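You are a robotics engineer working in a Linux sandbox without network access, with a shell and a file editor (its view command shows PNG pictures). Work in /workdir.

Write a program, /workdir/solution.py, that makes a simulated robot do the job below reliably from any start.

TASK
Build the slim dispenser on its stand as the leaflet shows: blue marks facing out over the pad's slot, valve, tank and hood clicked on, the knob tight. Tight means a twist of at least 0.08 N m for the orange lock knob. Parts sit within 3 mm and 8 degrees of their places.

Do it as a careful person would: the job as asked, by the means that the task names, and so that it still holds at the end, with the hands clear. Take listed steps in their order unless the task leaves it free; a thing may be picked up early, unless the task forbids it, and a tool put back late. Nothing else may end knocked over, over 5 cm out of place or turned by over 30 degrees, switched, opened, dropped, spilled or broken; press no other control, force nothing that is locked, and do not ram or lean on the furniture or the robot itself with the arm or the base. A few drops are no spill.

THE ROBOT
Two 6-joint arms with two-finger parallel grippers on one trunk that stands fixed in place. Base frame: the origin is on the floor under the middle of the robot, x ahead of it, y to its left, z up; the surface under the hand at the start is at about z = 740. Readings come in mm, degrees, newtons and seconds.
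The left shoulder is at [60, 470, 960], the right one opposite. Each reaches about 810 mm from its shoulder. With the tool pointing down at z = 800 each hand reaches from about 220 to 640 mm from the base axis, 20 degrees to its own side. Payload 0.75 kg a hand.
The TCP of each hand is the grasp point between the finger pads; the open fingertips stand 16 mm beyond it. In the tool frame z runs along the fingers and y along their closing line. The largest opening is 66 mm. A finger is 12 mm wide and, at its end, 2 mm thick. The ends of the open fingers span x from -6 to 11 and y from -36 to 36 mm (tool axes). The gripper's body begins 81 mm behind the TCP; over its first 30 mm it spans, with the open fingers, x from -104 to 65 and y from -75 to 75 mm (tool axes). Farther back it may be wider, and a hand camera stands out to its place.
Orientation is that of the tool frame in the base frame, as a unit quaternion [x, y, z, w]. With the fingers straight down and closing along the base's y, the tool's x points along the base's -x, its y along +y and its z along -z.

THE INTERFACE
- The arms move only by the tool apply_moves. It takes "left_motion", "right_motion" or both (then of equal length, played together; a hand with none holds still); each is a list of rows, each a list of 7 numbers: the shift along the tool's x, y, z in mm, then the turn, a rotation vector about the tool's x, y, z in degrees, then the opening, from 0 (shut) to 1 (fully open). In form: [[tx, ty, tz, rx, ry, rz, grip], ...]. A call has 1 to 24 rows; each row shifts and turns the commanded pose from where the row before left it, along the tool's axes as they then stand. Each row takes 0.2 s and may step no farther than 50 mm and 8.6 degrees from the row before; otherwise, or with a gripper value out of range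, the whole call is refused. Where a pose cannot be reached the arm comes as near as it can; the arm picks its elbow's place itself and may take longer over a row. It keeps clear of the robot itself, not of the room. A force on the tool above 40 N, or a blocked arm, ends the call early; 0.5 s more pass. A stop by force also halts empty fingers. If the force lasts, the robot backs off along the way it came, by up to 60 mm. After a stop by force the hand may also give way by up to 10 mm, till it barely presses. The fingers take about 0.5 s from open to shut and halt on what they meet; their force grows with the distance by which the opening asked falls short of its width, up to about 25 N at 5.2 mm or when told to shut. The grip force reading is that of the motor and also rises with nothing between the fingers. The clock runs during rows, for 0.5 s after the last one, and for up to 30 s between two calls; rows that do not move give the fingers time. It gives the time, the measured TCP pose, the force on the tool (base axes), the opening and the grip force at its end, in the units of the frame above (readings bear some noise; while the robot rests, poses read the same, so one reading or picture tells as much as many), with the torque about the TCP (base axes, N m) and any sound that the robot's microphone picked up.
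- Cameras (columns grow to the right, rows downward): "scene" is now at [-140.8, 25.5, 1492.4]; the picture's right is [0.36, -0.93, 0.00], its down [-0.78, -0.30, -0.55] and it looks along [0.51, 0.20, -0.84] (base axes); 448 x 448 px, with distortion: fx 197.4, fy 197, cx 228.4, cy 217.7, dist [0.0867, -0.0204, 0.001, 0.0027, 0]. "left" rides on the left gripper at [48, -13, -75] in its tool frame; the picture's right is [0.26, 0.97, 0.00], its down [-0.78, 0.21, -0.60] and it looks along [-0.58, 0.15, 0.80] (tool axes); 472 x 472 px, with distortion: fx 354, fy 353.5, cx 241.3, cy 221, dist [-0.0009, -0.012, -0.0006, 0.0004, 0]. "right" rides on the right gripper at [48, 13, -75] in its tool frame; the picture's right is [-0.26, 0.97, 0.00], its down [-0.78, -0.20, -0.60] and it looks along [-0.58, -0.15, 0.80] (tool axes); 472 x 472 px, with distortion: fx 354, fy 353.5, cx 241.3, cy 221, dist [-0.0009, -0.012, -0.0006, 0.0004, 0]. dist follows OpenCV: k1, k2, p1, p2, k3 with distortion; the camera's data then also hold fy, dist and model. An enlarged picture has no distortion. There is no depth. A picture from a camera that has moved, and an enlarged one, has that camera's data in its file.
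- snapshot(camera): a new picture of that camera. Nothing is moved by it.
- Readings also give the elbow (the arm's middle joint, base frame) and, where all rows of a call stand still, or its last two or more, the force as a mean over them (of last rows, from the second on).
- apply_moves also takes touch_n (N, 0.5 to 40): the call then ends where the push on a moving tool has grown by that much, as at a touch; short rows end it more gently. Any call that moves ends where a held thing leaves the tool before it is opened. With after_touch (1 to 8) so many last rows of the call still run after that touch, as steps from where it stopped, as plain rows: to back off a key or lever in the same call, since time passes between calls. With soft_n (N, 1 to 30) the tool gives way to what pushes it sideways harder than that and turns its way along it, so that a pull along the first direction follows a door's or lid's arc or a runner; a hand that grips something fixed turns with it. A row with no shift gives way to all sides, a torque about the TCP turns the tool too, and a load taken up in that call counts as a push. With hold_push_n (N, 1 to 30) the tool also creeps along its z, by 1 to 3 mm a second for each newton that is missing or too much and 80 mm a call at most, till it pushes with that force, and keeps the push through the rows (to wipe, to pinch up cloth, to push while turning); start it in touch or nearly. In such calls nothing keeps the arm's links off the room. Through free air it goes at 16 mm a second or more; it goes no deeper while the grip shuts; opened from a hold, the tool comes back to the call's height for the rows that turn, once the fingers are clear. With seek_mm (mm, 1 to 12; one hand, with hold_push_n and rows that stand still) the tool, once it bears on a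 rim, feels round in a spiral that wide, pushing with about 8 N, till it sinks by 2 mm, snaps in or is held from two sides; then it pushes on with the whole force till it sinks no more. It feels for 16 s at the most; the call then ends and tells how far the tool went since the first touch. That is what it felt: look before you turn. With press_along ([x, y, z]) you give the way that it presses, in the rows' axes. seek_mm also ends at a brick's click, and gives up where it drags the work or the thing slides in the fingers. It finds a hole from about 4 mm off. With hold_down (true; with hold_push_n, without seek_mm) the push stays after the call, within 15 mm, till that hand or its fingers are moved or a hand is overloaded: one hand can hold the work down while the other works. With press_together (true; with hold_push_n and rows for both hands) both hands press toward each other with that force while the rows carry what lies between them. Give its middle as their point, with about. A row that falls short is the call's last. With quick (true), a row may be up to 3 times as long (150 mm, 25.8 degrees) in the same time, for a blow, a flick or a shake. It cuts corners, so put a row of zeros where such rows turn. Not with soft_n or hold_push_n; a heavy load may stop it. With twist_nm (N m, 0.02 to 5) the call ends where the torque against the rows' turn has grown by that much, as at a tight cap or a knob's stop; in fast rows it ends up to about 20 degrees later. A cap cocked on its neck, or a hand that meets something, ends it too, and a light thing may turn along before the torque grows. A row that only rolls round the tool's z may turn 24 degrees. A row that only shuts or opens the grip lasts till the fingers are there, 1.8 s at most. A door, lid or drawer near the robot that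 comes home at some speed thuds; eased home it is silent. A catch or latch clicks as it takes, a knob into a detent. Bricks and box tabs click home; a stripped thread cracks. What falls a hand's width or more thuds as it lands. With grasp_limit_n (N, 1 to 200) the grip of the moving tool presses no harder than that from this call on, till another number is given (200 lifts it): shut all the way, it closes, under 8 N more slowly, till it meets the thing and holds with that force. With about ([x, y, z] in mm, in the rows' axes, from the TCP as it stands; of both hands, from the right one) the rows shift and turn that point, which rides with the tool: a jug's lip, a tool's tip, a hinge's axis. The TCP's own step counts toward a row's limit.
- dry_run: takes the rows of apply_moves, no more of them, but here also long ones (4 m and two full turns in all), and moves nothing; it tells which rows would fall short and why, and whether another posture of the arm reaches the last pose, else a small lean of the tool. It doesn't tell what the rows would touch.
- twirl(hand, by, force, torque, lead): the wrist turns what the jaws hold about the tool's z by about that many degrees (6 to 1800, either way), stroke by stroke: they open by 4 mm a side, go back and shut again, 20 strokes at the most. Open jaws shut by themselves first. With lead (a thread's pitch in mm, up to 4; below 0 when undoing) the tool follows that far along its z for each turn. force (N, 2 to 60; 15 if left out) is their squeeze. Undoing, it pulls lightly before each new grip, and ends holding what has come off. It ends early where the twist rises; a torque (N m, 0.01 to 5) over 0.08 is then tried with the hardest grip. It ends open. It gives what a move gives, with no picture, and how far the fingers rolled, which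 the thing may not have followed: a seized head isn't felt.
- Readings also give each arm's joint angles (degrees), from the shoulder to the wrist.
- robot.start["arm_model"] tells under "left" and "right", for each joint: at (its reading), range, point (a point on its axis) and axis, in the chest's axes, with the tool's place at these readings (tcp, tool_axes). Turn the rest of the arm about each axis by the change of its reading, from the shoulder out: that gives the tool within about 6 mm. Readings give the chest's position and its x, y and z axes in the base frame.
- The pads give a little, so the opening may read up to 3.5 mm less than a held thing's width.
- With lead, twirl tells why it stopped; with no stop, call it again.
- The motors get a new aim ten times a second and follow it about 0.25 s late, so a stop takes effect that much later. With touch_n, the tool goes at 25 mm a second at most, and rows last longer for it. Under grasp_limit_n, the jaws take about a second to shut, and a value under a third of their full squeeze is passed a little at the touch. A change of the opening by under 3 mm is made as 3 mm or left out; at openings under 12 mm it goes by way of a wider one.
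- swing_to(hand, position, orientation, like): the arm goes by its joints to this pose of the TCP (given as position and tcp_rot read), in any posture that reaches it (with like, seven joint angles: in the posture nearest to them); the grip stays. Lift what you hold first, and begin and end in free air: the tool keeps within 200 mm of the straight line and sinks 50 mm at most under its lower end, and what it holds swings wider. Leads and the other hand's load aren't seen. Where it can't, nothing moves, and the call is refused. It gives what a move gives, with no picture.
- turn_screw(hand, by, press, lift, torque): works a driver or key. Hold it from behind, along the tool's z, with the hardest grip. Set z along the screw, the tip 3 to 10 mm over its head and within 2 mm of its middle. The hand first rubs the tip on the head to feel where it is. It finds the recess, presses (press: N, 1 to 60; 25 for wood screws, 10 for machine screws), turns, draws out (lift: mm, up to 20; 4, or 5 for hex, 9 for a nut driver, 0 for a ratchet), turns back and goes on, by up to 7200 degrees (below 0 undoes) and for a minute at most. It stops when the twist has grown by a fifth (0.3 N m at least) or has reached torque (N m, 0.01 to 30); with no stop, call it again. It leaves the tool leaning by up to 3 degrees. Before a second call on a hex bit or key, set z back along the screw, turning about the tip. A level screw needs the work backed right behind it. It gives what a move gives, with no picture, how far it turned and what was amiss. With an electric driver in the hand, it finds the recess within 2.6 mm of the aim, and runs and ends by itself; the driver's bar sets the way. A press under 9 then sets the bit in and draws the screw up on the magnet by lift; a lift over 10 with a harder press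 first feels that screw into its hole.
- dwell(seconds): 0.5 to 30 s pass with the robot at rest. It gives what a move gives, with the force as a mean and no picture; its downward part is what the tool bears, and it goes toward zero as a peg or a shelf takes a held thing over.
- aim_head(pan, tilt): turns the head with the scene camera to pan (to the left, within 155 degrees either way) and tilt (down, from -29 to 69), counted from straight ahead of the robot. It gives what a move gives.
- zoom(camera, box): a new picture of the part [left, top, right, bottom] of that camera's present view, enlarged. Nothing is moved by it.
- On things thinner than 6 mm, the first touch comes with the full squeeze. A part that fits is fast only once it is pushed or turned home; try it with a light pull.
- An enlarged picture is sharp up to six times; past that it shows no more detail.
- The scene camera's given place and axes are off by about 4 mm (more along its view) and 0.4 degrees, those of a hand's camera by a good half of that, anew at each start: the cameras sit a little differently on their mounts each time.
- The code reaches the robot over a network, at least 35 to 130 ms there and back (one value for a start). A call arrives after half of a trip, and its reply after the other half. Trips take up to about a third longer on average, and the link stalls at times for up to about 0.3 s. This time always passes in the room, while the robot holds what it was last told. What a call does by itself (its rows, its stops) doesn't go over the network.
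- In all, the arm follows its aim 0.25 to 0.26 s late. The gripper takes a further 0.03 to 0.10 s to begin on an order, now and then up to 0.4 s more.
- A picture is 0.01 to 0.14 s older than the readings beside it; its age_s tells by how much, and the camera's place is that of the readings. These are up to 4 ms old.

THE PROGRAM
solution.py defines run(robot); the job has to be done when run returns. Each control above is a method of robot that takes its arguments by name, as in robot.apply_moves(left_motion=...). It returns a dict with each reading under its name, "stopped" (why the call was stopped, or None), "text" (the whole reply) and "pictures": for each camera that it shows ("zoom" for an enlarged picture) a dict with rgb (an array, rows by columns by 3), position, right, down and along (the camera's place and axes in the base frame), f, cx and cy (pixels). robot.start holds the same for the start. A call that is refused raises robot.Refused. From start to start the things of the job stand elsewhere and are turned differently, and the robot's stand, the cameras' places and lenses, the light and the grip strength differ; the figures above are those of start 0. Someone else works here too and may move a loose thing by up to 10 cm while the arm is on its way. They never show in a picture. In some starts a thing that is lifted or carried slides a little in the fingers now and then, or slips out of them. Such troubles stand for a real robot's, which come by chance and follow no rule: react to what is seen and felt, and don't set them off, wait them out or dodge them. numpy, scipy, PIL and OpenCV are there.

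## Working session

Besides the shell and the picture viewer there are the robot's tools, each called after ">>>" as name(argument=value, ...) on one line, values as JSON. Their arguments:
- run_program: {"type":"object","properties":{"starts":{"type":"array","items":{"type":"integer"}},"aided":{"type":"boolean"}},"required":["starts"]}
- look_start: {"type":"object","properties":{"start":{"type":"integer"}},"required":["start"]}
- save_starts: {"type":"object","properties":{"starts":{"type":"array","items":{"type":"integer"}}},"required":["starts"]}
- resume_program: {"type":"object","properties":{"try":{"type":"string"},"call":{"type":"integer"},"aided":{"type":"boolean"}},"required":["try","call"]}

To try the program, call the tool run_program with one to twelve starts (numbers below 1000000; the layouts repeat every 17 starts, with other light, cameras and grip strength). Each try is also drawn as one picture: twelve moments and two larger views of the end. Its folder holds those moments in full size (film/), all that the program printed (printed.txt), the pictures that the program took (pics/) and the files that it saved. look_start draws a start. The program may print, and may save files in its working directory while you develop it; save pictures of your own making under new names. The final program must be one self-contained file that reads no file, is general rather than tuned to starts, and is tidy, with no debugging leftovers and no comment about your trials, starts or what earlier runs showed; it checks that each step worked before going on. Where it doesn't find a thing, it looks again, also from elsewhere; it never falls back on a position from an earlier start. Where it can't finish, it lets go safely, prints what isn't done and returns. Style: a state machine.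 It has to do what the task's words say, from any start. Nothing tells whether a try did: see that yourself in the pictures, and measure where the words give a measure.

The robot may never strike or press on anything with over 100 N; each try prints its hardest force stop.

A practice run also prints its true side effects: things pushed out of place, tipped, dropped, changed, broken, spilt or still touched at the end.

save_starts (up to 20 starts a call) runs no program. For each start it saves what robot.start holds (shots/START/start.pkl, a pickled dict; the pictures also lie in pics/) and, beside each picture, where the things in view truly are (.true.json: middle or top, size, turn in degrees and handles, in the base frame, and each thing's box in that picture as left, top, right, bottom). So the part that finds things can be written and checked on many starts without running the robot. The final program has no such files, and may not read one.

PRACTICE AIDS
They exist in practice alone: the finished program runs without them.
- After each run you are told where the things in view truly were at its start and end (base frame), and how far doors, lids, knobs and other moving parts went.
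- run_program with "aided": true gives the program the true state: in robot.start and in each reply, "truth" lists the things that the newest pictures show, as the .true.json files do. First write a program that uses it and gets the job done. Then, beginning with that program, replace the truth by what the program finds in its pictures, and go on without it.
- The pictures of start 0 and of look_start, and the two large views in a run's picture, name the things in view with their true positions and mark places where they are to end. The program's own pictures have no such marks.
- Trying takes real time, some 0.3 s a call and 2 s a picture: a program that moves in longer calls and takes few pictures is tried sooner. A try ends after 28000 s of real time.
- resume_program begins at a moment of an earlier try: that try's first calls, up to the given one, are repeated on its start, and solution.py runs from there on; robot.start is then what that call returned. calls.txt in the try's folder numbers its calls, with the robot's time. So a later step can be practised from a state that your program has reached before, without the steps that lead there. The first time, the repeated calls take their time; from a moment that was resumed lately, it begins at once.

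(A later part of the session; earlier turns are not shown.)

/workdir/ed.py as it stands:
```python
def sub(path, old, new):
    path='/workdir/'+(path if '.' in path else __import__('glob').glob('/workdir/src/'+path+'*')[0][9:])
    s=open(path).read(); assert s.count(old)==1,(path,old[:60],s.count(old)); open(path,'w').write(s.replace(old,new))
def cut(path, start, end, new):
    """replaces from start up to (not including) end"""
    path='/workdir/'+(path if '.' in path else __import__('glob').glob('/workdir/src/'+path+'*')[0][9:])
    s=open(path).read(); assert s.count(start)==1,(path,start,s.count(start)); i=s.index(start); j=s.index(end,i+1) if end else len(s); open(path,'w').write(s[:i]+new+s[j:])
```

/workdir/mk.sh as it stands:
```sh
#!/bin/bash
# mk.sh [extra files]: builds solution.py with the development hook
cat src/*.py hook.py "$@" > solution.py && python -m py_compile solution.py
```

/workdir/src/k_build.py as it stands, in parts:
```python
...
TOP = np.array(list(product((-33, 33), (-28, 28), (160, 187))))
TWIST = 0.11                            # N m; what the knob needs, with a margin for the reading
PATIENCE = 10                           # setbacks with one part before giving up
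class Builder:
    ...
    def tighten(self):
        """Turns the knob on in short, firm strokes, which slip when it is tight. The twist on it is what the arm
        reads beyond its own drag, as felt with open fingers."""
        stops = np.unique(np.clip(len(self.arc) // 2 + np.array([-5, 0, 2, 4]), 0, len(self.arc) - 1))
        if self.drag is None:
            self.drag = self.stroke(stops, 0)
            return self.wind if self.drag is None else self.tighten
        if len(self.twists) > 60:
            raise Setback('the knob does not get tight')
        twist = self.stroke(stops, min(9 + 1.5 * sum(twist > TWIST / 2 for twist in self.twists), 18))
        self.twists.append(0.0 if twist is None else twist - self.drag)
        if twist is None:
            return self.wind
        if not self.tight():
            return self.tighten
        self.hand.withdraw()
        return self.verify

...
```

>>> resume_program(try="050_start49", call=732, aided=true)

```text
start 49: the program ran to its end; ended at 1210 s after 194 calls; force stops 0; side effects: none; picture: runs/051_start49/film.png
truly, at the start (base frame, mm): white nozzle middle [420.0, -96.0, 760.0], turned 105.0 degrees; blue pump middle [375.0, -150.0, 784.0], turned -90.0 degrees; grey push pad middle [485.0, -105.0, 775.0], turned -90.0 degrees; yellow strainer middle [370.0, 196.0, 758.0], turned -91.0 degrees; red valve middle [375.0, -200.0, 776.0], turned -90.0 degrees; dispenser tank body middle [332.0, 41.0, 768.0], turned 60.0 degrees; tank hood middle [663.0, 275.0, 757.0], turned 18.0 degrees; orange lock knob middle [453.0, 245.0, 747.0], turned -69.0 degrees; dispenser leaflet middle [668.0, -1.0, 873.0], turned -86.0 degrees
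truly, at the end (base frame, mm): grey push pad middle [429.0, 40.0, 807.0], turned -90.0 degrees; dispenser tank body middle [470.0, 40.0, 853.0], turned -91.0 degrees; tank hood middle [470.0, 40.0, 936.0], turned -91.0 degrees; orange lock knob middle [470.0, 40.0, 951.0], turned 3.0 degrees; dispenser leaflet middle [668.0, -1.0, 873.0], turned -86.0 degrees
truly, parts that move: light switch rocker turns from -7 (shut) to 7 (open) degrees: 7 at the start, 7 to 7 on the way, 7 at the end
0 0.022 (470, 40, 952, 0, 14) (470, 40, 853, 0) 3 1
4 0.081 (470, 40, 952, 0, 14) (470, 40, 853, 0) 3 1
6 0.127 (470, 40, 952, 0, 11) (470, 40, 853, 0) 3 1
9 0.109 (470, 40, 951, 0, 9) (470, 40, 853, 0) 3 1
9 0.119 (470, 40, 951, 0, 8) (470, 40, 853, 0) 3 1
12 0.141 (470, 40, 951, 0, 3) (470, 40, 853, 0) 3 1
12 0.137 (470, 40, 951, 0, 3) (470, 40, 853, 0) 3 1
15 0.192 (470, 40, 951, 0, 3) (470, 40, 853, 0) 3 1
15 0.188 (470, 40, 951, 0, 3) (470, 40, 853, 0) 3 1
18 0.183 (470, 40, 951, 0, 3) (470, 40, 853, 0) 3 1
18 0.212 (470, 40, 951, 0, 3) (470, 40, 853, 0) 3 1
22 0.211 (470, 40, 951, 0, 3) (470, 40, 853, 0) 3 1
22 0.228 (470, 40, 951, 0, 3) (470, 40, 853, 0) 3 1
30 0.369 (470, 40, 951, 0, 3) (470, 40, 853, 0) 3 1
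30 0.365 (470, 40, 951, 0, 3) (470, 40, 853, 0) 3 1
0 0.036 (470, 40, 951, 0, 3) (470, 40, 853, 0) 3 1
snaps 3 pops 1 unheard 0 twists [] strokes 21 0
```

```bash
cd /workdir && python - <<'E'
from ed import *
sub('k',"TWIST = 0.11  ","TWIST = 0.14  ")
sub('k',"min(9 + 1.5 * sum(twist > TWIST / 2 for twist in self.twists), 18)","min(10 + 2.5 * sum(twist > TWIST / 3 for twist in self.twists), 24)")
E
./mk.sh
```

```text
(no output)
```

>>> run_program(starts=[51,52,53,54,55,56], aided=true)

```text
start 51: the program ran to its end; ended at 199 s after 132 calls; force stops 0; side effects: none; picture: runs/052_start51/film.png
truly, at the start (base frame, mm): white nozzle middle [514.0, 60.0, 760.0], turned 84.0 degrees; blue pump middle [325.0, -100.0, 784.0], turned -90.0 degrees; grey push pad middle [435.0, -55.0, 775.0], turned -90.0 degrees; yellow strainer middle [294.0, 137.0, 758.0], turned -11.0 degrees; red valve middle [325.0, -150.0, 776.0], turned -90.0 degrees; dispenser tank body middle [354.0, 383.0, 768.0], turned -151.0 degrees; tank hood middle [439.0, 263.0, 757.0], turned 47.0 degrees; orange lock knob middle [500.0, 157.0, 747.0], turned 177.0 degrees; dispenser leaflet middle [639.0, 90.0, 873.0], turned -90.0 degrees; blue cartridge middle [400.0, 570.0, 772.0], turned -90.0 degrees
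truly, at the end (base frame, mm): white nozzle middle [478.0, -16.0, 749.0], turned 99.0 degrees; blue pump middle [325.0, -100.0, 784.0], turned -90.0 degrees; grey push pad middle [435.0, -55.0, 775.0], turned -90.0 degrees; yellow strainer middle [294.0, 137.0, 758.0], turned -11.0 degrees; dispenser tank body middle [354.0, 383.0, 768.0], turned -151.0 degrees; tank hood middle [439.0, 263.0, 757.0], turned 47.0 degrees; orange lock knob middle [500.0, 157.0, 747.0], turned 177.0 degrees; blue cartridge middle [400.0, 570.0, 772.0], turned -90.0 degrees; chrome push cap middle [440.0, 740.0, 861.0], turned -90.0 degrees
Not fitted: nozzle, pump, valve, tank, pad, strainer, hood, knob; the nozzle is not where it was.
snaps 0 pops 0 unheard 0 twists [] strokes 0 0
SETBACKS | grasp:the nozzle is not where it was | shove:the nozzle is not where it was | shove:the nozzle is not where it was | shove:the nozzle is not where it was | shove:the nozzle is not where it was | shove:the nozzle is not where it was | shove:the nozzle is not where it was | shove:the nozzle is not where it was | shove:the nozzle is not where it was | shove:the nozzle is not where it was

start 52: the program ran to its end; ended at 1029 s after 813 calls; force stops 0; side effects: none; picture: runs/052_start52/film.png
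truly, at the start (base frame, mm): white nozzle middle [345.0, -232.0, 760.0], turned 177.0 degrees; blue pump middle [425.0, -200.0, 784.0], turned -90.0 degrees; grey push pad middle [535.0, -155.0, 775.0], turned -90.0 degrees; yellow strainer middle [549.0, -77.0, 758.0], turned -44.0 degrees; red valve middle [425.0, -250.0, 776.0], turned -90.0 degrees; dispenser tank body middle [422.0, 249.0, 768.0], turned 97.0 degrees; tank hood middle [537.0, 294.0, 757.0], turned 67.0 degrees; orange lock knob middle [393.0, 126.0, 747.0], turned -116.0 degrees
truly, at the end (base frame, mm): grey push pad middle [479.0, -10.0, 807.0], turned -90.0 degrees; dispenser tank body middle [520.0, -10.0, 852.0], turned -90.0 degrees; tank hood middle [520.0, -10.0, 935.0], turned 90.0 degrees; orange lock knob middle [520.0, -10.0, 950.0], turned -43.0 degrees; chrome push cap middle [540.0, 640.0, 861.0], turned -90.0 degrees; blue cartridge middle [500.0, 470.0, 772.0], turned -90.0 degrees
truly, parts that move: light switch rocker turns from -7 (shut) to 7 (open) degrees: 7 at the start, 7 to 7 on the way, 7 at the end
The dispenser is built.
snaps 5 pops 2 unheard 0 twists [0.15, 0.16] strokes 26 2
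SETBACKS | slid nozzle 0.49>0.65 2mm | slid nozzle 0.59>0.68 2mm | slid nozzle 0.53>0.63 1mm

start 53: the program ran to its end; ended at 1302 s after 774 calls; force stops 0; side effects: none; picture: runs/052_start53/film.png
truly, at the start (base frame, mm): white nozzle middle [371.0, 28.0, 760.0], turned 140.0 degrees; blue pump middle [375.0, -150.0, 784.0], turned -90.0 degrees; grey push pad middle [485.0, -105.0, 775.0], turned -90.0 degrees; yellow strainer middle [548.0, -35.0, 758.0], turned 92.0 degrees; red valve middle [375.0, -200.0, 776.0], turned -90.0 degrees; dispenser tank body middle [491.0, 191.0, 768.0], turned 64.0 degrees; tank hood middle [577.0, 357.0, 757.0], turned -77.0 degrees; orange lock knob middle [370.0, 106.0, 747.0], turned 50.0 degrees
truly, at the end (base frame, mm): white nozzle middle [471.0, 40.0, 782.0], turned 117.0 degrees; grey push pad middle [429.0, 40.0, 807.0], turned -91.0 degrees; yellow strainer middle [470.0, 41.0, 919.0], turned 86.0 degrees; dispenser tank body middle [470.0, 40.0, 852.0], turned -89.0 degrees; tank hood middle [577.0, 357.0, 757.0], turned -77.0 degrees; orange lock knob middle [370.0, 106.0, 747.0], turned 50.0 degrees; blue cartridge middle [450.0, 520.0, 772.0], turned -90.0 degrees; chrome push cap middle [490.0, 690.0, 861.0], turned -90.0 degrees
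truly, parts that move: light switch rocker turns from -7 (shut) to 7 (open) degrees: 7 at the start, 7 to 7 on the way, 7 at the end
Not fitted: hood, knob; no hand can take the hood.
snaps 3 pops 1 unheard 0 twists [] strokes 0 0
SETBACKS | slid strainer 0.40>0.64 6mm | slid strainer 0.42>0.69 8mm | slid strainer 0.50>0.58 7mm | slid strainer 0.54>0.73 3mm | insert:the strainer does not go in | approach:the hood is not where it was | scout:the hood is nowhere to be seen | approach:the hood is not where it was | scout:the hood is nowhere to be seen | scout:the hood is nowhere to be seen | plan:no hand can take the hood | scout:the hood is nowhere to be seen | scout:the hood is nowhere to be seen | approach:the hood is not where it was | plan:no hand can take the hood

start 54: the program ran to its end; ended at 526 s after 495 calls; force stops 0; side effects: none; picture: runs/052_start54/film.png
truly, at the start (base frame, mm): white nozzle middle [583.0, -214.0, 760.0], turned 34.0 degrees; blue pump middle [425.0, -200.0, 784.0], turned -90.0 degrees; grey push pad middle [535.0, -155.0, 775.0], turned -90.0 degrees; yellow strainer middle [414.0, -81.0, 758.0], turned 160.0 degrees; red valve middle [425.0, -250.0, 776.0], turned -90.0 degrees; dispenser tank body middle [376.0, 305.0, 768.0], turned -2.0 degrees; tank hood middle [507.0, 302.0, 757.0], turned 7.0 degrees; orange lock knob middle [357.0, 119.0, 747.0], turned 76.0 degrees
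truly, at the end (base frame, mm): grey push pad middle [479.0, -10.0, 807.0], turned -90.0 degrees; yellow strainer middle [520.0, -10.0, 918.0], turned -124.0 degrees; dispenser tank body middle [520.0, -10.0, 852.0], turned -90.0 degrees; tank hood middle [353.0, 3.0, 757.0], turned 89.0 degrees; orange lock knob middle [357.0, 119.0, 747.0], turned 76.0 degrees; dispenser leaflet middle [703.0, 81.0, 873.0], turned -83.0 degrees
truly, parts that move: light switch rocker turns from -7 (shut) to 7 (open) degrees: 7 at the start, 7 to 7 on the way, 7 at the end
Not fitted: hood, knob; the hood does not show in the fingers.
snaps 2 pops 0 unheard 0 twists [] strokes 0 0
SETBACKS | slid nozzle 0.55>0.64 13mm | slid nozzle 0.34>0.67 13mm | slid tank 0.75>0.83 1mm | slid strainer 0.51>0.60 1mm | carry:the hood does not show in the fingers | carry:the hood does not show in the fingers | carry:the hood does not show in the fingers | carry:the hood does not show in the fingers | carry:the hood does not show in the fingers | carry:the hood does not show in the fingers | carry:the hood does not show in the fingers | carry:the hood does not show in the fingers | carry:the hood does not show in the fingers | carry:the hood does not show in the fingers | carry:the hood does not show in the fingers | carry:the hood does not show in the fingers | carry:the hood does not show in the fingers | carry:the hood does not show in the fingers

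start 55: the program ran to its end; ended at 1017 s after 778 calls; force stops 0; side effects: none; picture: runs/052_start55/film.png
truly, at the start (base frame, mm): white nozzle middle [330.0, -211.0, 760.0], turned 49.0 degrees; blue pump middle [325.0, -100.0, 784.0], turned -90.0 degrees; grey push pad middle [435.0, -55.0, 775.0], turned -90.0 degrees; yellow strainer middle [293.0, 27.0, 758.0], turned -18.0 degrees; red valve middle [325.0, -150.0, 776.0], turned -90.0 degrees; dispenser tank body middle [340.0, 264.0, 768.0], turned 67.0 degrees; tank hood middle [306.0, 119.0, 757.0], turned 44.0 degrees; orange lock knob middle [465.0, 206.0, 747.0], turned -160.0 degrees; dispenser leaflet middle [639.0, 90.0, 873.0], turned -90.0 degrees
truly, at the end (base frame, mm): grey push pad middle [379.0, 90.0, 807.0], turned -90.0 degrees; yellow strainer middle [420.0, 90.0, 919.0], turned -1.0 degrees; dispenser tank body middle [420.0, 90.0, 852.0], turned -91.0 degrees; tank hood middle [420.0, 90.0, 935.0], turned 89.0 degrees; orange lock knob middle [420.0, 90.0, 950.0], turned -59.0 degrees; blue cartridge middle [400.0, 570.0, 772.0], turned -90.0 degrees; chrome push cap middle [440.0, 740.0, 861.0], turned -90.0 degrees
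truly, parts that move: light switch rocker turns from -7 (shut) to 7 (open) degrees: 7 at the start, 7 to 7 on the way, 7 at the end
The dispenser is built.
snaps 4 pops 1 unheard 0 twists [0.1, 0.17, 0.17] strokes 16 3
SETBACKS | grasp:the nozzle is not where it was | slid nozzle 0.49>0.59 1mm | slid nozzle 0.55>0.68 3mm | slid strainer 0.51>0.66 2mm

start 56: the program ran to its end; ended at 1242 s after 1057 calls; force stops 0; side effects: none; picture: runs/052_start56/film.png
truly, at the start (base frame, mm): white nozzle middle [510.0, -242.0, 760.0], turned 144.0 degrees; blue pump middle [425.0, -200.0, 784.0], turned -90.0 degrees; grey push pad middle [535.0, -155.0, 775.0], turned -90.0 degrees; yellow strainer middle [701.0, 288.0, 758.0], turned 122.0 degrees; red valve middle [425.0, -250.0, 776.0], turned -90.0 degrees; dispenser tank body middle [387.0, 56.0, 768.0], turned -179.0 degrees; tank hood middle [405.0, 367.0, 757.0], turned 54.0 degrees; orange lock knob middle [513.0, 100.0, 747.0], turned 19.0 degrees; dispenser leaflet middle [700.0, 9.0, 873.0], turned -95.0 degrees
truly, at the end (base frame, mm): grey push pad middle [479.0, -10.0, 807.0], turned -90.0 degrees; yellow strainer middle [520.0, -11.0, 919.0], turned 95.0 degrees; dispenser tank body middle [520.0, -10.0, 852.0], turned -91.0 degrees; tank hood middle [520.0, -10.0, 935.0], turned -91.0 degrees; orange lock knob middle [520.0, -10.0, 950.0], turned 53.0 degrees; chrome push cap middle [540.0, 640.0, 861.0], turned -90.0 degrees; blue cartridge middle [500.0, 470.0, 772.0], turned -90.0 degrees
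truly, parts that move: light switch rocker turns from -7 (shut) to 7 (open) degrees: 7 at the start, 7 to 7 on the way, 7 at the end
The dispenser is built.
snaps 6 pops 3 unheard 0 twists [0.12, 0.09, 0.13, 0.11, 0.18, 0.19] strokes 27 6
SETBACKS | slid strainer 0.50>0.64 4mm | insert:the hood does not go in
```

```bash
cd /workdir && grep -v "stock" runs/052_start51/log.txt | cut -c1-170 | sed -n '/^PLAN/,$p' | head -60; cat vs.py
```

```text
PLAN cpu8 #18
APPROACH nozzle left 24 25 0.0 seat cpu8 #18
  t21 l1 at[ 290.3  470.1 1050.9] lag[ 0.1  1.6 -0.1  0.4  0.3 -0.2] F[1.7 0.5 2.1] w41.8    
  t25 l16 at[492.5  88.8 851.7] lag[ 1.8 -4.5  0.4 -0.8 -0.5 -0.3] F[-2.8  1.9  0. ] w41.8    
      6 True nozzle s=0.75 p=1.00 v=1.00 d=[-4.2  3.9  2.7  0.1  0.6 -6.1]  at[516.1  58.2 760. ]
      6 None stand 
GRASP cpu8 #21
  t26 l3 at[507.7  77.1 822.8] lag[ 2.6 -1.8  0.6 -0.9 -0.4 -0.2] F[-3.1  2.1  0.4] w41.8    
      7 False nozzle s=0.05 p=0.19 v=1.00 d=[-0.1  0.4  0.6  0.  -0.1 -0. ]  at[516.1  58.2 760. ]
SETBACK the nozzle is not where it was
RECOVER cpu8 #23
SURVEY cpu8 #23
  t31 l21 at[ 288.3  467.4 1055.4] lag[-1.6  1.8 -1.7  0.6  0.3  0.7] F[1.6 0.5 1. ] w41.8    
      8 True tank s=0.78 p=1.00 v=1.00 d=[ 0.1  0.2 -0.2  0.2  0.1  0. ]  at[358.1 380.8 768. ]
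      8 True hood s=0.87 p=1.00 v=1.00 d=[ 0.2  0.1 -0.3  0.  -0.1  0.1]  at[442.2 260.8 757. ]
      8 True pad s=0.91 p=0.99 v=0.78 d=[ 0.2 -0.  -0.2 -0.1 -0.1  0.1]  at[437.6 -56.8 775.5]
      8 True strainer s=0.85 p=1.00 v=1.00 d=[-0.   0.1 -0.1 -0.   0.1  4.5]  at[297.7 135.  758.5]
      8 True pump s=0.73 p=1.00 v=1.00 d=[ 0.1 -0.  -0.2  0.1 -0.  -0. ]  at[ 327.4 -101.7  783.9]
      8 True knob s=0.83 p=1.00 v=1.00 d=[ 0.   0.1 -0.  -0.  -0.  -1.4]  at[503.2 154.9 747. ]
      8 True valve s=0.82 p=0.98 v=1.00 d=[ 0.1 -0.  -0.1  0.  -0.  -0. ]  at[ 327.4 -151.7  775.5]
      seek nozzle True (0.91, array([480.9, -18.6, 749. ]), array([0.4, 0.9, 0.3]))
PLAN cpu11 #30
APPROACH nozzle left 0 20 11.6 shove cpu15 #30
  t40 l1 at[ 286.7  468.2 1054.7] lag[-0.   1.  -1.   0.6  0.3  0.3] F[1.8 0.5 0.8] w0.0    
  t44 l19 at[428.7  35.6 837.8] lag[ 0.9 -4.6  1.  -0.8 -0.   0. ] F[-3.2  2.9  0.2] w0.0    
      9 True holder s=0.85 p=1.00 v=0.24 d=[-0.3 -2.3 -0.2 -1.2  0.1 -0.2] 
      9 True nozzle s=0.79 p=1.00 v=0.30 d=[-0.6  0.3 -0.   0.6 -0.2 -1.2]  at[479.8 -18.1 749. ]
      9 None stand 
      9 None pad  at[437.1 -56.9 775.5]
SHOVE cpu15 #33
  t46 l4 at[441.3  22.6 804.1] lag[ 2.  -1.6  1.1 -1.1  0.2  0.1] F[-2.3  2.7  1.6] w0.0    
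      10 None nozzle  at[479.8 -18.1 749. ]
SETBACK the nozzle is not where it was
RECOVER cpu15 #35
SURVEY cpu15 #35
  t51 l20 at[ 290.1  466.2 1052.5] lag[-2.1  0.7 -0.9  0.6  0.6  0.1] F[ 2.2 -0.5  1.1] w0.0    
      11 True tank s=0.78 p=1.00 v=1.00 d=[-0.   0.  -0.   0.1  0.1  0. ]  at[357.4 380.9 768. ]
      11 True hood s=0.88 p=1.00 v=1.00 d=[ 0.1  0.1 -0.2  0.  -0.1  0. ]  at[441.6 260.8 757. ]
      11 True pad s=0.92 p=0.99 v=0.77 d=[ 0.1  0.  -0.1 -0.1 -0.1  0.1]  at[437.4 -57.  775.5]
      11 True strainer s=0.86 p=1.00 v=1.00 d=[ 0.1  0.1 -0.2 -0.   0.1 -0.1]  at[297.3 135.  758.5]
      11 True pump s=0.73 p=1.00 v=1.00 d=[ 0.1 -0.1 -0.2  0.  -0.  -0. ]  at[ 327.3 -101.8  783.9]
      11 True knob s=0.84 p=1.00 v=1.00 d=[ 0.  -0.  -0.  -0.  -0.  -0.8]  at[502.9 155.  747. ]
      11 True valve s=0.80 p=0.98 v=1.00 d=[ 0.1 -0.  -0.1  0.  -0.  -0. ]  at[ 327.3 -151.8  775.5]
      seek nozzle True (0.91, array([480.8, -18.5, 749. ]), array([0.4, 0.9, 0.3]))
PLAN cpu18 #42
APPROACH nozzle left 0 20 13.5 shove cpu22 #42
  t59 l1 at[ 288.2  466.5 1051.8] lag[-0.2  0.4 -0.2  0.6  0.1  0.1] F[ 1.9 -0.9  0.3] w0.0    
  t64 l19 at[427.7  33.6 837.9] lag[ 1.  -5.   1.2 -0.9 -0.1 -0. ] F[-2.8  3.8 -0.2] w0.0    
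      12 True holder s=0.85 p=1.00 v=0.20 d=[ 0.  -0.1  0.  -0.6  0.1 -0.2] 
      12 True nozzle s=0.79 p=0.99 v=0.34 d=[-0.6  0.4  0.   0.5 -0.2 -1.2]  at[480.1 -18.2 749. ]
      12 None stand 
      12 None pad  at[437.5 -56.9 775.5]
SHOVE cpu22 #45
  t65 l4 at[441.1  23.7 804.7] lag[ 2.5 -3.4  0.4 -1.   0.   0.1] F[-2.8  3.  -0.1] w0.0    
      13 None nozzle  at[480.1 -18.2 749. ]
SETBACK the nozzle is not where it was
RECOVER cpu22 #47
SURVEY cpu22 #47
  t70 l20 at[ 291.   465.5 1052.2] lag[-1.2  1.4 -0.5  0.2  0.5  0.3] F[ 1.8 -0.2  1.3] w0.0    
      14 True tank s=0.78 p=1.00 v=1.00 d=[ 0.   0.1 -0.   0.1  0.1  0. ]  at[357.3 380.9 768. ]
"""vs.py [run] n n n-m ... : sheet of overlay pictures"""
import sys,glob,numpy as np
from PIL import Image
a=sys.argv[1:]; run=sorted(glob.glob('runs/*'))[-1]; cols=4; size=None
if not a[0].replace('-','').isdigit() or a[0].startswith('0'): run=sorted(glob.glob('runs/'+a.pop(0)+'*'))[-1]
ns=[]
for x in a:
    if x.startswith('c'): cols=int(x[1:])
    elif x.startswith('s'): size=int(x[1:])
    else: ns+=list(range(int(x.split('-')[0]),int(x.split('-')[-1])+1))
ims=[Image.open(f'{run}/v{n:03d}.jpg') for n in ns]
size=size or (400 if len(ims)>4 else 472 if len(ims)>1 else max(ims[0].size))
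for i in ims: i.thumbnail((size,size))
cols=min(cols,len(ims)); h=max(i.size[1] for i in ims); W=Image.new('RGB',(size*cols,h*((len(ims)+cols-1)//cols)))
for k,i in enumerate(ims): W.paste(i,(k%cols*size,k//cols*h))
W.save('/tmp/a.png')
```

```bash
cd /workdir && python vs.py 052_start51 8 9 10 c3 s620
```

```text
(no output)
```

View /tmp/a.png

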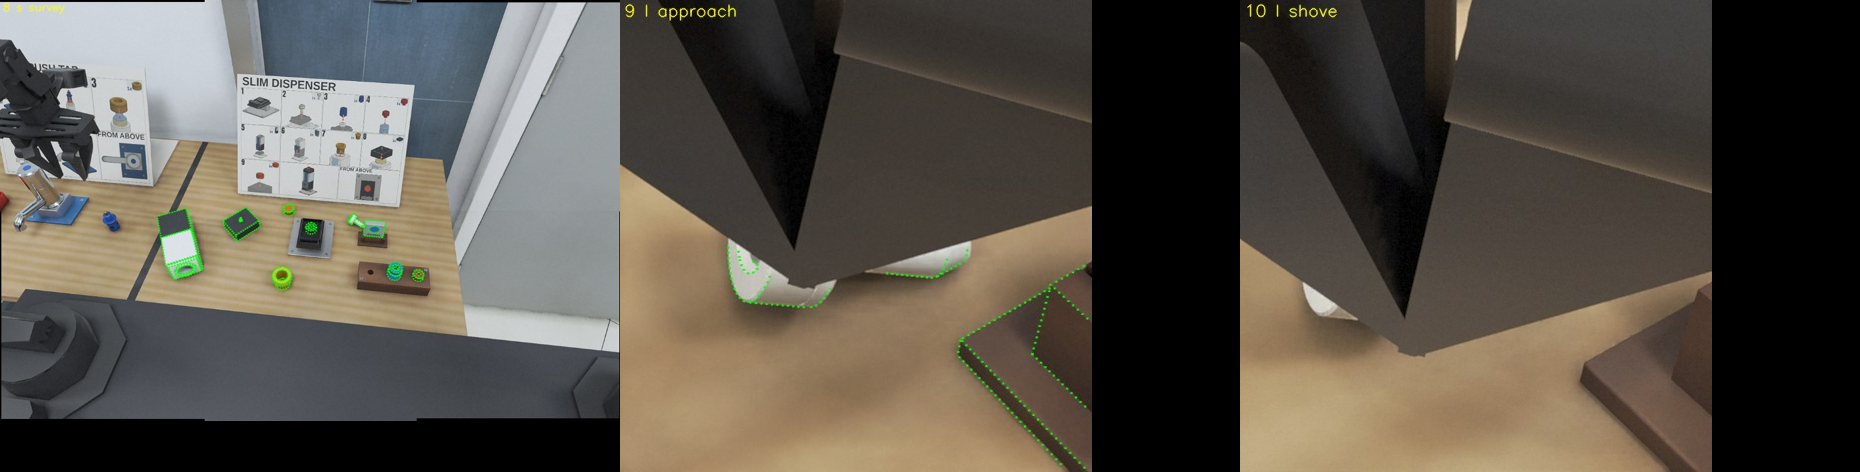

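```bash
cd /workdir && grep -v "stock" runs/052_start53/log.txt | cut -c1-170 | sed -n '/^APPROACH hood/,$p' | head -50; grep "hood" runs/052_start53/log.txt | grep "at\[\|seek" | head -20 | cut -c1-150
```

```text
APPROACH hood right 0 0 13.5 shove cpu136 #567
  t617 r1 at[ 282.6 -471.  1050.2] lag[ 0.4  1.2  3.6 -1.2 -0.5  0. ] F[ 1.4 -0.1  0.1] w0.0    
  t620 r11 at[ 251.8 -216.7  871.5] lag[-1.9 -1.5 -4.5 -0.9 -0.   0.1] F[ 0.8 -0.4  0.7] w0.0    
      224 False hood s=0.00 p=0.00 v=0.00 d=[10.3 83.1 20.9  0.   0.   0. ]  at[ 293.  -248.7  771. ]
SETBACK the hood is not where it was
RECOVER cpu136 #570
SURVEY cpu136 #570
  t623 r11 at[ 285.  -469.7 1049.7] lag[ 1.7  0.1  7.7 -1.2 -1.4 -0.1] F[-0.7  1.1 -2.5] w0.0    
      225 True strainer s=0.80 p=0.95 v=0.75 d=[ 0.1  0.4 -0.3 -0.1  0.3  0. ]  seat[-0.   0.1 -0. ] [-0.   0.1  0. ]
      225 True pad s=0.96 p=0.99 v=0.76 d=[ 0.3  0.4  0.2 -0.   0.  -0.2]  seat[0.1 0.2 0.1] [-0.  0. -0.]
      225 True tank s=0.70 p=0.80 v=0.67 d=[-0.1  0.   0.1 -0.6 -0.2  0. ]  seat[ 0.5  0.5 -0.2] [0.5 0.  0.7]
      225 None valve  seat[0. 0. 0.] [ 0. -0. -0.]
      225 None pump  seat[ 0.9  0.1 -0.1] [-0.4 -0.1 -0. ]
      225 None nozzle  seat[ 0.6  0.  -0.4] [-0.1 -0.1 -0. ]
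      225 True knob s=0.81 p=1.00 v=1.00 d=[-0.  -0.1 -0.   0.  -0.   0.2]  at[378.2 104.9 747. ]
      seek hood False (np.float32(0.54), array([586.8, 356.4, 757. ]), array([0., 0., 1.]))
      seek hood False (np.float32(0.53), array([585.5, 355.9, 758. ]), array([0., 0., 1.]))
SCOUT cpu144 #577
  t635 l14 at[ 417.2  202.5 1107.6] lag[ 1.1 -4.8  0.3  0.1 -0.7 -0.6] F[-2.3  1.9 -1.3] w66.0    
      seek hood False (np.float64(0.42), array([616.6, -83.1, 767.9]), array([-0.6, -0.8,  0. ]))
      seek hood False (np.float32(0.46), array([612.5, -78.1, 772.9]), array([-0.6, -0.8,  0. ]))
  t643 l12 at[ 286.7  473.3 1052.6] lag[-3.4  2.9  0.7  1.2  0.2  1. ] F[1.4 0.5 1.4] w66.0    
  t648 r19 at[229.6 -45.5 925.1] lag[ 0.5  1.9 -2.   0.1 -0.5 -0.3] F[-0.1 -4.   0. ] w0.0    
      seek hood False (np.float32(0.22), array([345.8, -65.5, 767.9]), array([-0.4, -0.9, -0. ]))
  t657 r19 at[ 283.4 -470.6 1049.4] lag[-0.3  0.9  3.2 -1.3 -0.6  0.3] F[2.4 0.  1. ] w0.0    
  t661 l19 at[341.7 218.  915.4] lag[ 0.1 -3.  -0.2 -0.3 -0.3 -0.3] F[-2.5  1.2  0.2] w66.0    
      seek hood False None
  t669 l18 at[ 284.1  473.7 1051. ] lag[-2.8  2.1  1.2  1.3  0.2  0.7] F[1.6 0.  0.9] w66.0    
  t674 l20 at[422.8 412.1 916.6] lag[ 1.8  3.9  1.1  0.6 -0.5  0.1] F[-2.8 -0.5 -0.2] w66.0    
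      seek hood False (0.63, array([ 249.4, -251.8,  767.9]), array([ 1. , -0.3,  0. ]))
      seek hood False (0.62, array([ 256.1, -230.8,  771.1]), array([ 1. , -0.3,  0. ]))
  t682 l20 at[ 283.2  477.4 1053. ] lag[-2.9  0.   1.3  0.9 -0.1  0.3] F[2.7 0.2 0.7] w66.0    
  t687 l18 at[496.4 362.6 913.1] lag[ 2.  -1.1  2.3  0.4 -0.9 -0.4] F[-3.2 -0.2 -0.1] w66.0    
      seek hood False (0.54, array([ 557.3, -266.9,  756.8]), array([ 0. ,  0.3, -1. ]))
      seek hood False (0.58, array([ 562.1, -266. ,  757.2]), array([ 0. ,  0.3, -1. ]))
  t696 l16 at[ 284.8  474.8 1053.2] lag[-3.7  2.9  1.4  1.3  0.2  1. ] F[ 1.9 -0.1  1.6] w66.0    
  t700 r14 at[ 433.7 -253.9  919.5] lag[ 4.8  3.3  1.  -0.3 -0.9  0.2] F[-1.9 -0.5  0.7] w0.0    
      seek hood False (np.float32(0.45), array([ 762.9, -140.8,  756.8]), array([-0.2,  0.3, -1. ]))
      seek hood False (np.float32(0.47), array([ 721.4, -153.5,  766.5]), array([-0.5, -0. , -0.9]))
  t709 r14 at[ 287.4 -471.3 1052.2] lag[-1.9 -0.1  2.6 -1.5 -0.4 -0.7] F[ 1.5 -0.2  2.7] w0.0    
SETBACK the hood is nowhere to be seen
RECOVER cpu175 #595
SURVEY cpu175 #595
      232 True strainer s=0.80 p=0.95 v=0.74 d=[ 0.2 -0.  -0.3 -0.   0.3  0. ]  seat[-0.  -0.  -0.1] [ 0.   0.1 -0. ]
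      232 True pad s=0.96 p=0.99 v=0.76 d=[ 0.1  0.1  0.1  0.   0.  -0.1]  seat[0.2 0.2 0.2] [-0.   0.  -0.1]
      232 True tank s=0.70 p=0.80 v=0.67 d=[-0.  -0.   0.1 -0.3 -0.2  0. ]  seat[ 0.5  0.3 -0.2] [ 0.4 -0.   0.7]
      232 None valve  seat[0. 0. 0.] [ 0. -0. -0.]
      232 None pump  seat[ 0.9  0.1 -0.1] [-0.4 -0.1 -0. ]
      232 None nozzle  seat[ 0.6  0.  -0.4] [-0.1 -0.1 -0. ]
      232 True knob s=0.81 p=1.00 v=1.00 d=[-0.  -0.1 -0.   0.  -0.   0.1]  at[378.2 104.9 747. ]
      seek hood False (np.float32(0.53), array([572.7, 361. , 757. ]), array([0., 0., 1.]))
      seek hood False (np.float32(0.53), array([571. , 360.1, 758.4]), array([0., 0., 1.]))
      seek hood False (np.float32(0.54), array([582.4, 356.1, 757. ]), array([0., 0., 1.]))
      seek hood False (np.float32(0.54), array([581.2, 355.4, 758.1]), array([0., 0., 1.]))
      seek hood False (np.float32(0.54), array([584.9, 356.9, 757. ]), array([0., 0., 1.]))
      seek hood False (np.float32(0.53), array([583.8, 356.5, 757.9]), array([0., 0., 1.]))
      seek hood False (np.float32(0.54), array([585. , 357.4, 757. ]), array([0., 0., 1.]))
      seek hood False (np.float32(0.54), array([583.9, 357. , 757.8]), array([0., 0., 1.]))
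      seek hood False (np.float32(0.53), array([586.5, 356.6, 757. ]), array([0., 0., 1.]))
      seek hood False (np.float32(0.52), array([585.2, 356.1, 758.1]), array([0., 0., 1.]))
      seek hood False (np.float32(0.54), array([586.4, 356.6, 757. ]), array([0., 0., 1.]))
      seek hood False (np.float32(0.54), array([585.4, 356.3, 757.7]), array([0., 0., 1.]))
      seek hood False (np.float32(0.54), array([586.5, 356.9, 757. ]), array([0., 0., 1.]))
      seek hood False (np.float32(0.53), array([585.2, 356.4, 758.1]), array([0., 0., 1.]))
      seek hood False (np.float32(0.55), array([586.4, 356.4, 757. ]), array([0., 0., 1.]))
      seek hood False (np.float32(0.53), array([584.2, 355.4, 759.1]), array([ 0., -0.,  1.]))
      seek hood False (np.float64(0.41), array([596.6,  76.9, 767.9]), array([-0.5, -0.9,  0. ]))
      seek hood False (np.float64(0.44), array([591.3,  75.8, 773.9]), array([-0.5, -0.9,  0.2]))
      seek hood False (np.float64(0.64), array([ 629.3, -251.9,  767.9]), array([0.6, 0.8, 0. ]))
      seek hood False (np.float64(0.12), array([ 604.7, -227.9,  774. ]), array([ 0.7,  0.7, -0.1]))
```

```bash
cd /workdir && python vs.py 052_start53 225-231 c4 s480
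```

```text
(no output)
```

View /tmp/a.png

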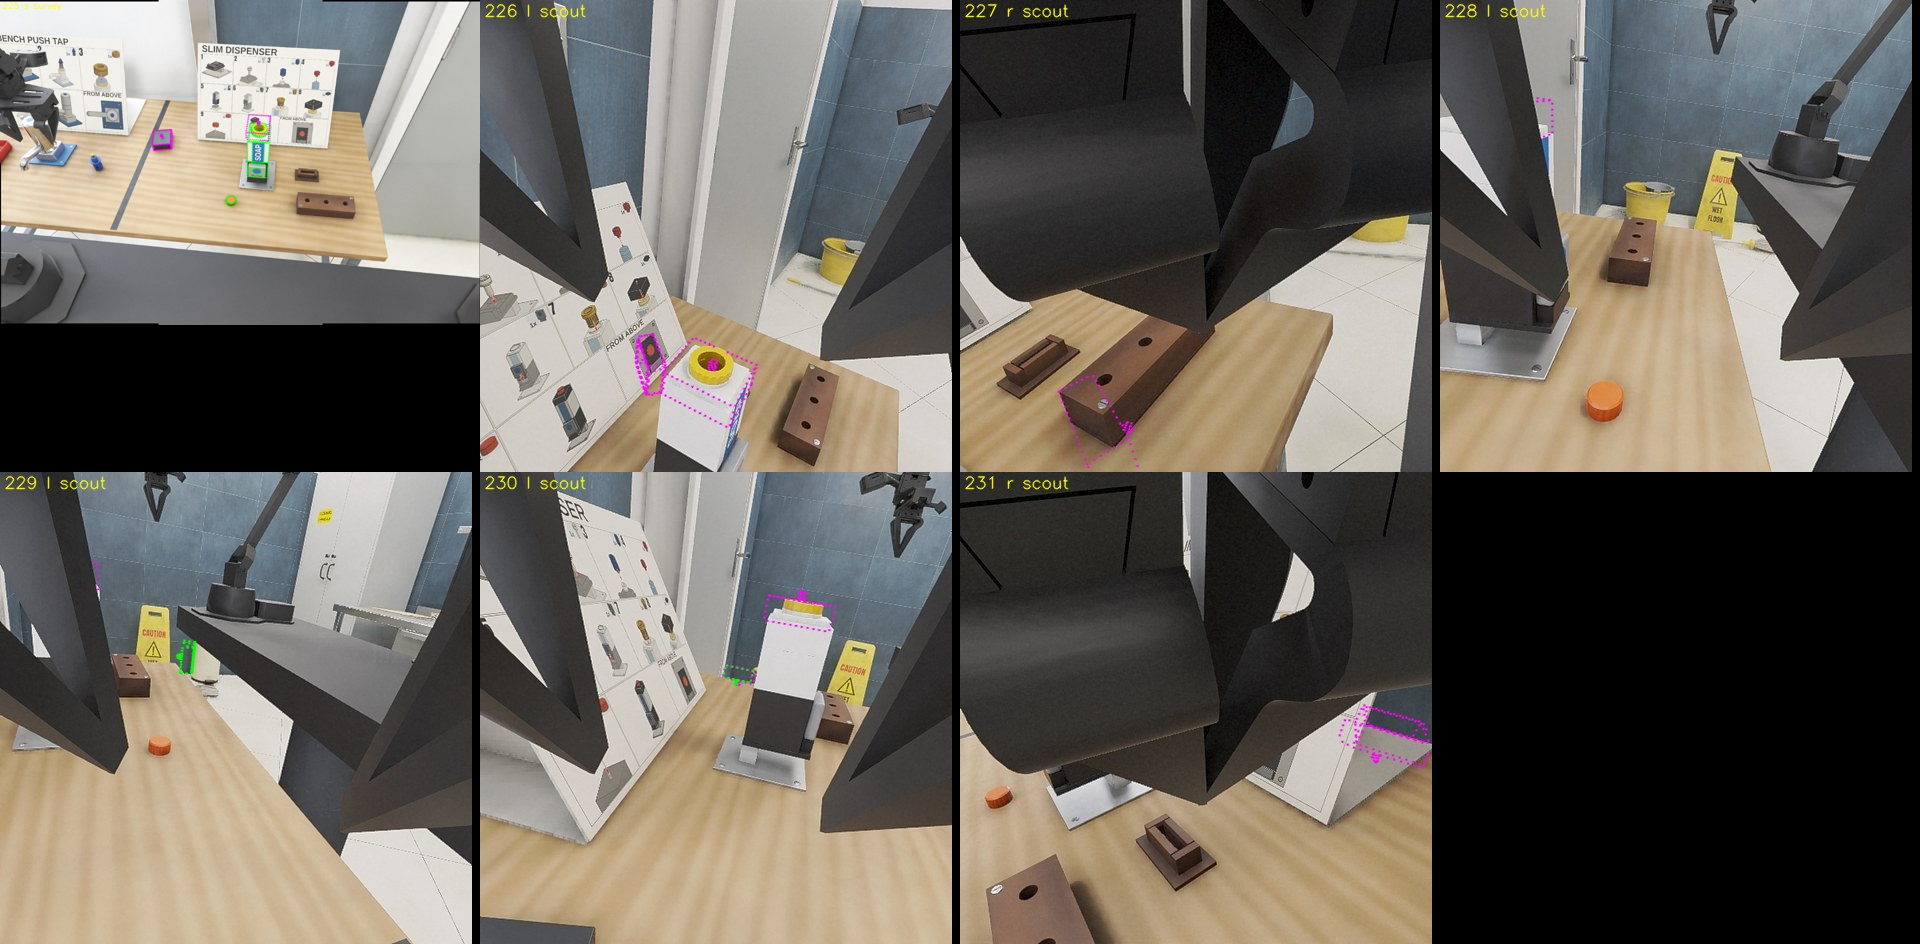

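View /workdir/runs/052_start53/v225.jpg

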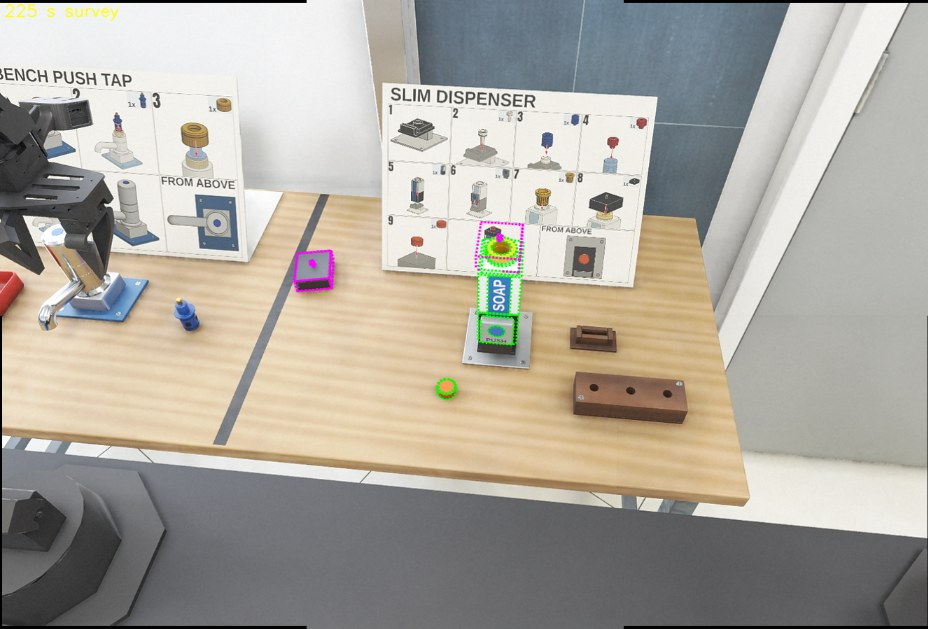

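```bash
cd /workdir && grep -v "stock" runs/052_start54/log.txt | cut -c1-190 | sed -n '/^APPROACH hood/,$p' | grep -v "None\| tank s\| pad s\|knob s\|strainer s" | head -64
```

```text
APPROACH hood left 56 25 6.9 aside[-140.    15.    -0.6] cpu65 #429
  t441 l1 at[ 294.6  465.7 1048. ] lag[ 0.8  1.8  3.4  1.2 -0.2  0.5] F[ 1.  -0.8 -0.2] w65.9    
  t446 l19 at[502.5 336.2 838.3] lag[ 5.3  2.6 -0.2  1.1 -0.7 -0.4] F[-2.2  0.1  0.6] w65.9    
      161 True hood s=0.84 p=1.00 v=0.83 d=[-0.1 -1.  -0.2  0.2 -0.1  0.7]  at[508.2 306.6 757. ]
GRASP cpu65 #432
  t447 l4 at[508.  320.6 795.1] lag[ 4.2  2.1  0.5  0.9 -0.7 -0.1] F[-2.9  1.3  1.5] w65.9    
      162 True hood s=0.85 p=1.00 v=0.93 d=[-0.6 -0.2  0.1 -0.1  0.1 -0.1]  at[507.9 306.7 757. ]
  t449 l6 at[507.9 312.1 777.5] lag[ 3.8  2.3 -0.   1.  -0.6 -0.4] F[-2.1 -0.2  1.5] w65.9    
      163 True hood s=0.85 p=1.00 v=0.95 d=[-0.   0.1  0.2 -0.2 -0.  -0.1]  at[507.9 306.7 757. ]
  t451 l3 at[507.3 308.  767.1] lag[ 4.4  2.3 -0.1  1.  -0.6 -0.4] F[-2.3  0.7  1.3] w65.9    
      164 True hood s=0.81 p=1.00 v=0.97 d=[-0.1 -0.2  0.1 -0.3 -0.   0. ]  at[507.8 306.6 757.1]
  t452 l1 at[506.9 307.  764.1] lag[ 5.5  2.1  0.2  0.9 -0.7 -0.4] F[-2.9  0.7  1.8] w65.9    
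  t453 l1 at[509.4 305.9 764. ] lag[ 3.   3.2  0.3  1.  -0.4 -0.3] F[-1.2  0.6  0.6] w54.8  {'grasp_limit_n': 200}  
   TRUE  hood(508, 301, 757, 0)
      165 True hood s=0.78 p=1.00 v=0.98 d=[ 1.4 -0.8  0.3 -0.2 -0.2 -0.1]  at[509.2 305.9 757.4] inhand[-0.1 -0.  -0.7] [ 0.2 -0.1 -0.2]
LIFT cpu66 #441
  t455 l5 at[508.8 304.8 794.3] lag[ 7.   2.  13.2  0.6 -1.9  0. ] F[-0.5  0.3 -1.7] w54.8    
   TRUE  hood(508, 300, 788, 0)
      166 True hood s=0.77 p=1.00 v=0.98 d=[ 0. -0.  0.  0.  0. -0.]  at[508.5 305.3 787.7] inhand[-0.2 -0.  -0.7] [ 0.2 -0.  -0.2]
CARRY cpu66 #443
  t462 l23 at[376.9  -1.7 801.3] lag[ 4.6  0.9 -1.  -0.2 -0.3  0.3] F[-1.8  4.1 -0.2] w55.0    
   TRUE  hood(362, 2, 771, 26)
      167 False hood s=0.25 p=0.90 v=0.89 d=[-0.6 -5.3 -1.2  1.2  2.1 -1.6] (rematched)  at[386.8   3.9 796.7] inhand[-0. -0.  0.] [-0. -0. -0.]
   TRUE  hood(363, 2, 771, 26)
      168 False hood s=0.25 p=0.91 v=0.86 d=[-0.1 -8.  -1.3 -0.9  1.8 -1.8] (rematched)  at[386.8   3.9 796.7] inhand[-0. -0.  0.] [-0. -0. -0.]
SETBACK the hood does not show in the fingers
RECOVER cpu69 #446
CARRY cpu69 #446
  t466 l1 at[375.6  -0.4 799.6] lag[ 0.8  4.3  2.4  0.  -0.  -0.1] F[ 1.8 -3.8  1.2] w55.0    
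   TRUE  hood(360, 4, 770, 25)
      169 False hood s=0.34 p=0.98 v=0.73 d=[-11.4   0.2 -14.7  -5.1   0.8  -5. ] (rematched)  at[385.4   5.2 794.9] inhand[-0. -0.  0.] [-0. -0. -0.]
      170 False hood s=0.25 p=0.91 v=0.89 d=[ 0.2 -9.   2.  -0.5  2.6 -0.5] (rematched)  at[385.4   5.2 794.9] inhand[-0. -0.  0.] [-0. -0. -0.]
SETBACK the hood does not show in the fingers
RECOVER cpu72 #449
CARRY cpu72 #449
  t470 l1 at[374.3   1.4 799.6] lag[-1.7  2.7 -0.4  0.3 -0.1 -0.4] F[ 3.4 -5.7  3.1] w55.0    
   TRUE  hood(359, 6, 769, 25)
      171 False hood s=0.26 p=0.93 v=0.91 d=[ 2.9 -9.4  0.4 -0.1  0.8 -1. ] (rematched)  at[384.    6.9 794.9] inhand[-0. -0.  0.] [-0. -0.  0.]
      172 False hood s=0.36 p=0.99 v=0.71 d=[-13.1   0.7 -13.5  -3.3  -0.1  -4.8] (rematched)  at[384.    6.9 794.9] inhand[-0. -0.  0.] [-0. -0.  0.]
SETBACK the hood does not show in the fingers
RECOVER cpu75 #452
CARRY cpu75 #452
  t474 l1 at[373.9   1.9 799.4] lag[ -3.3   4.8 -11.1   1.3   0.5  -0.4] F[-0.2  1.4  5. ] w55.0    
   TRUE  hood(358, 6, 769, 25)
      173 False hood s=0.36 p=0.97 v=0.71 d=[-11.4   0.2 -15.7  -3.5  -2.6  -4.5] (rematched)  at[383.6   7.4 794.7] inhand[-0. -0.  0.] [ 0.  0. -0.]
      174 False hood s=0.34 p=0.90 v=0.68 d=[ 15.7 -27.8  33.    1.7  -0.3   1.2] (rematched)  at[383.6   7.4 794.7] inhand[-0. -0.  0.] [ 0.  0. -0.]
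SETBACK the hood does not show in the fingers
RECOVER cpu78 #455
CARRY cpu78 #455
  t477 l1 at[374.2   1.9 798.8] lag[-1.5  0.1 -6.7  0.4 -0.  -0.6] F[-2.2  4.   3.6] w55.0    
   TRUE  hood(358, 6, 769, 24)
      175 False hood s=0.38 p=0.87 v=0.67 d=[ 15.3 -28.   34.7   0.4  -2.3   1.9] (rematched)  at[383.9   7.5 794.1] inhand[-0. -0.  0.] [-0. -0.  0.]
      176 False hood s=0.44 p=0.79 v=0.67 d=[ 17.8 -28.   34.7   2.7  -3.9   4.9] (rematched)  at[383.9   7.5 794.1] inhand[-0. -0.  0.] [-0. -0.  0.]
SETBACK the hood does not show in the fingers
RECOVER cpu81 #458
CARRY cpu81 #458
  t481 l1 at[375.    1.4 797. ] lag[ -4.9   5.5 -11.4   1.4   0.8  -0.2] F[ 1.9 -2.3  5.4] w55.2    
   TRUE  hood(359, 6, 768, 22)
      177 False hood s=0.43 p=0.80 v=0.68 d=[ 17.5 -27.5  34.5   1.8  -2.8   5. ] (rematched)  at[384.8   6.9 792.3] inhand[-0. -0.  0.] [-0.  0.  0.]
      178 False hood s=0.44 p=0.82 v=0.68 d=[ 17.6 -27.7  34.5   1.5  -2.4   4.7] (rematched)  at[384.8   6.9 792.3] inhand[-0. -0.  0.] [-0.  0.  0.]
SETBACK the hood does not show in the fingers
RECOVER cpu84 #461
CARRY cpu84 #461
  t485 l1 at[374.1   2.5 796.2] lag[-2.9 -0.5 -5.5  0.3  0.4 -0.3] F[-0.7  4.6  3.4] w55.0    
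```

```bash
cd /workdir && python vs.py 052_start54 166 167 169 176 c4 s420; grep "^SET_DOWN\|^LET_GO\|^RECOVER\|TRUE" runs/052_start54/log.txt | tail -8; tail -12 runs/052_start54/log.txt | cut -c1-150
```

```text
RECOVER cpu96 #473
   TRUE  hood(356, 5, 769, 20)
RECOVER cpu100 #476
   TRUE  hood(356, 6, 768, 20)
RECOVER cpu103 #479
RECOVER cpu106 #482
   TRUE  hood(357, 5, 769, 20)
LET_GO cpu110 #485
SETBACK the hood does not show in the fingers
LET_GO cpu110 #485
  t516 l2 at[373.8   1.1 795.1] lag[ 1.   3.7 -0.3  0.1 -0.1  0.3] F[ 2.  -4.7  2.4] w55.2    
  t517 l2 at[375.3   1.9 792.7] lag[ -5.3   3.6 -10.8   0.6   0.7   0.1] F[ 0.9 -1.3  4.4] w55.0    
  t518 l2 at[375.8   1.7 788.9] lag[ -8.7   4.  -14.8   1.1   0.9  -0.1] F[ 1.9 -0.8  5.7] w55.2    
  t519 l2 at[373.    2.1 783.3] lag[ -9.1   3.3 -14.2   1.1   0.9  -0.2] F[ 2.  -0.4  5.9] w55.2    
  t520 l2 at[371.9   2.6 777.6] lag[ -8.5   2.5 -13.5   1.    0.9  -0.3] F[1.3 0.9 6.1] w55.0    
  t521 l2 at[372.3  -0.3 775. ] lag[ -5.9  -1.5 -10.4   0.5   0.7  -0.7] F[-2.5  5.1  6. ] w55.0    
  t522 l2 at[372.5  -1.9 775.2] lag[ -4.7   8.1 -17.8   1.1   1.3   0.1] F[ 0.2 -1.3 13.3] w55.0    
  t523 l2 at[372.4  -1.8 775.2] lag[ -4.8  11.5 -22.7   1.5   1.6   0.4] F[-1.3  0.4 16.6] w55.0    
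  t524 l1 at[372.1  -1.8 775.4] lag[ -4.5  11.5 -22.9   1.7   1.6   0.3] F[ 0.5 -0.3  0.2] w65.9    
  t526 l7 at[343.8   3.9 823.8] lag[-1.3 -0.5  6.4 -0.6 -0.2 -0.6] F[ 1.4 -3.1 -1.4] w65.9    
```

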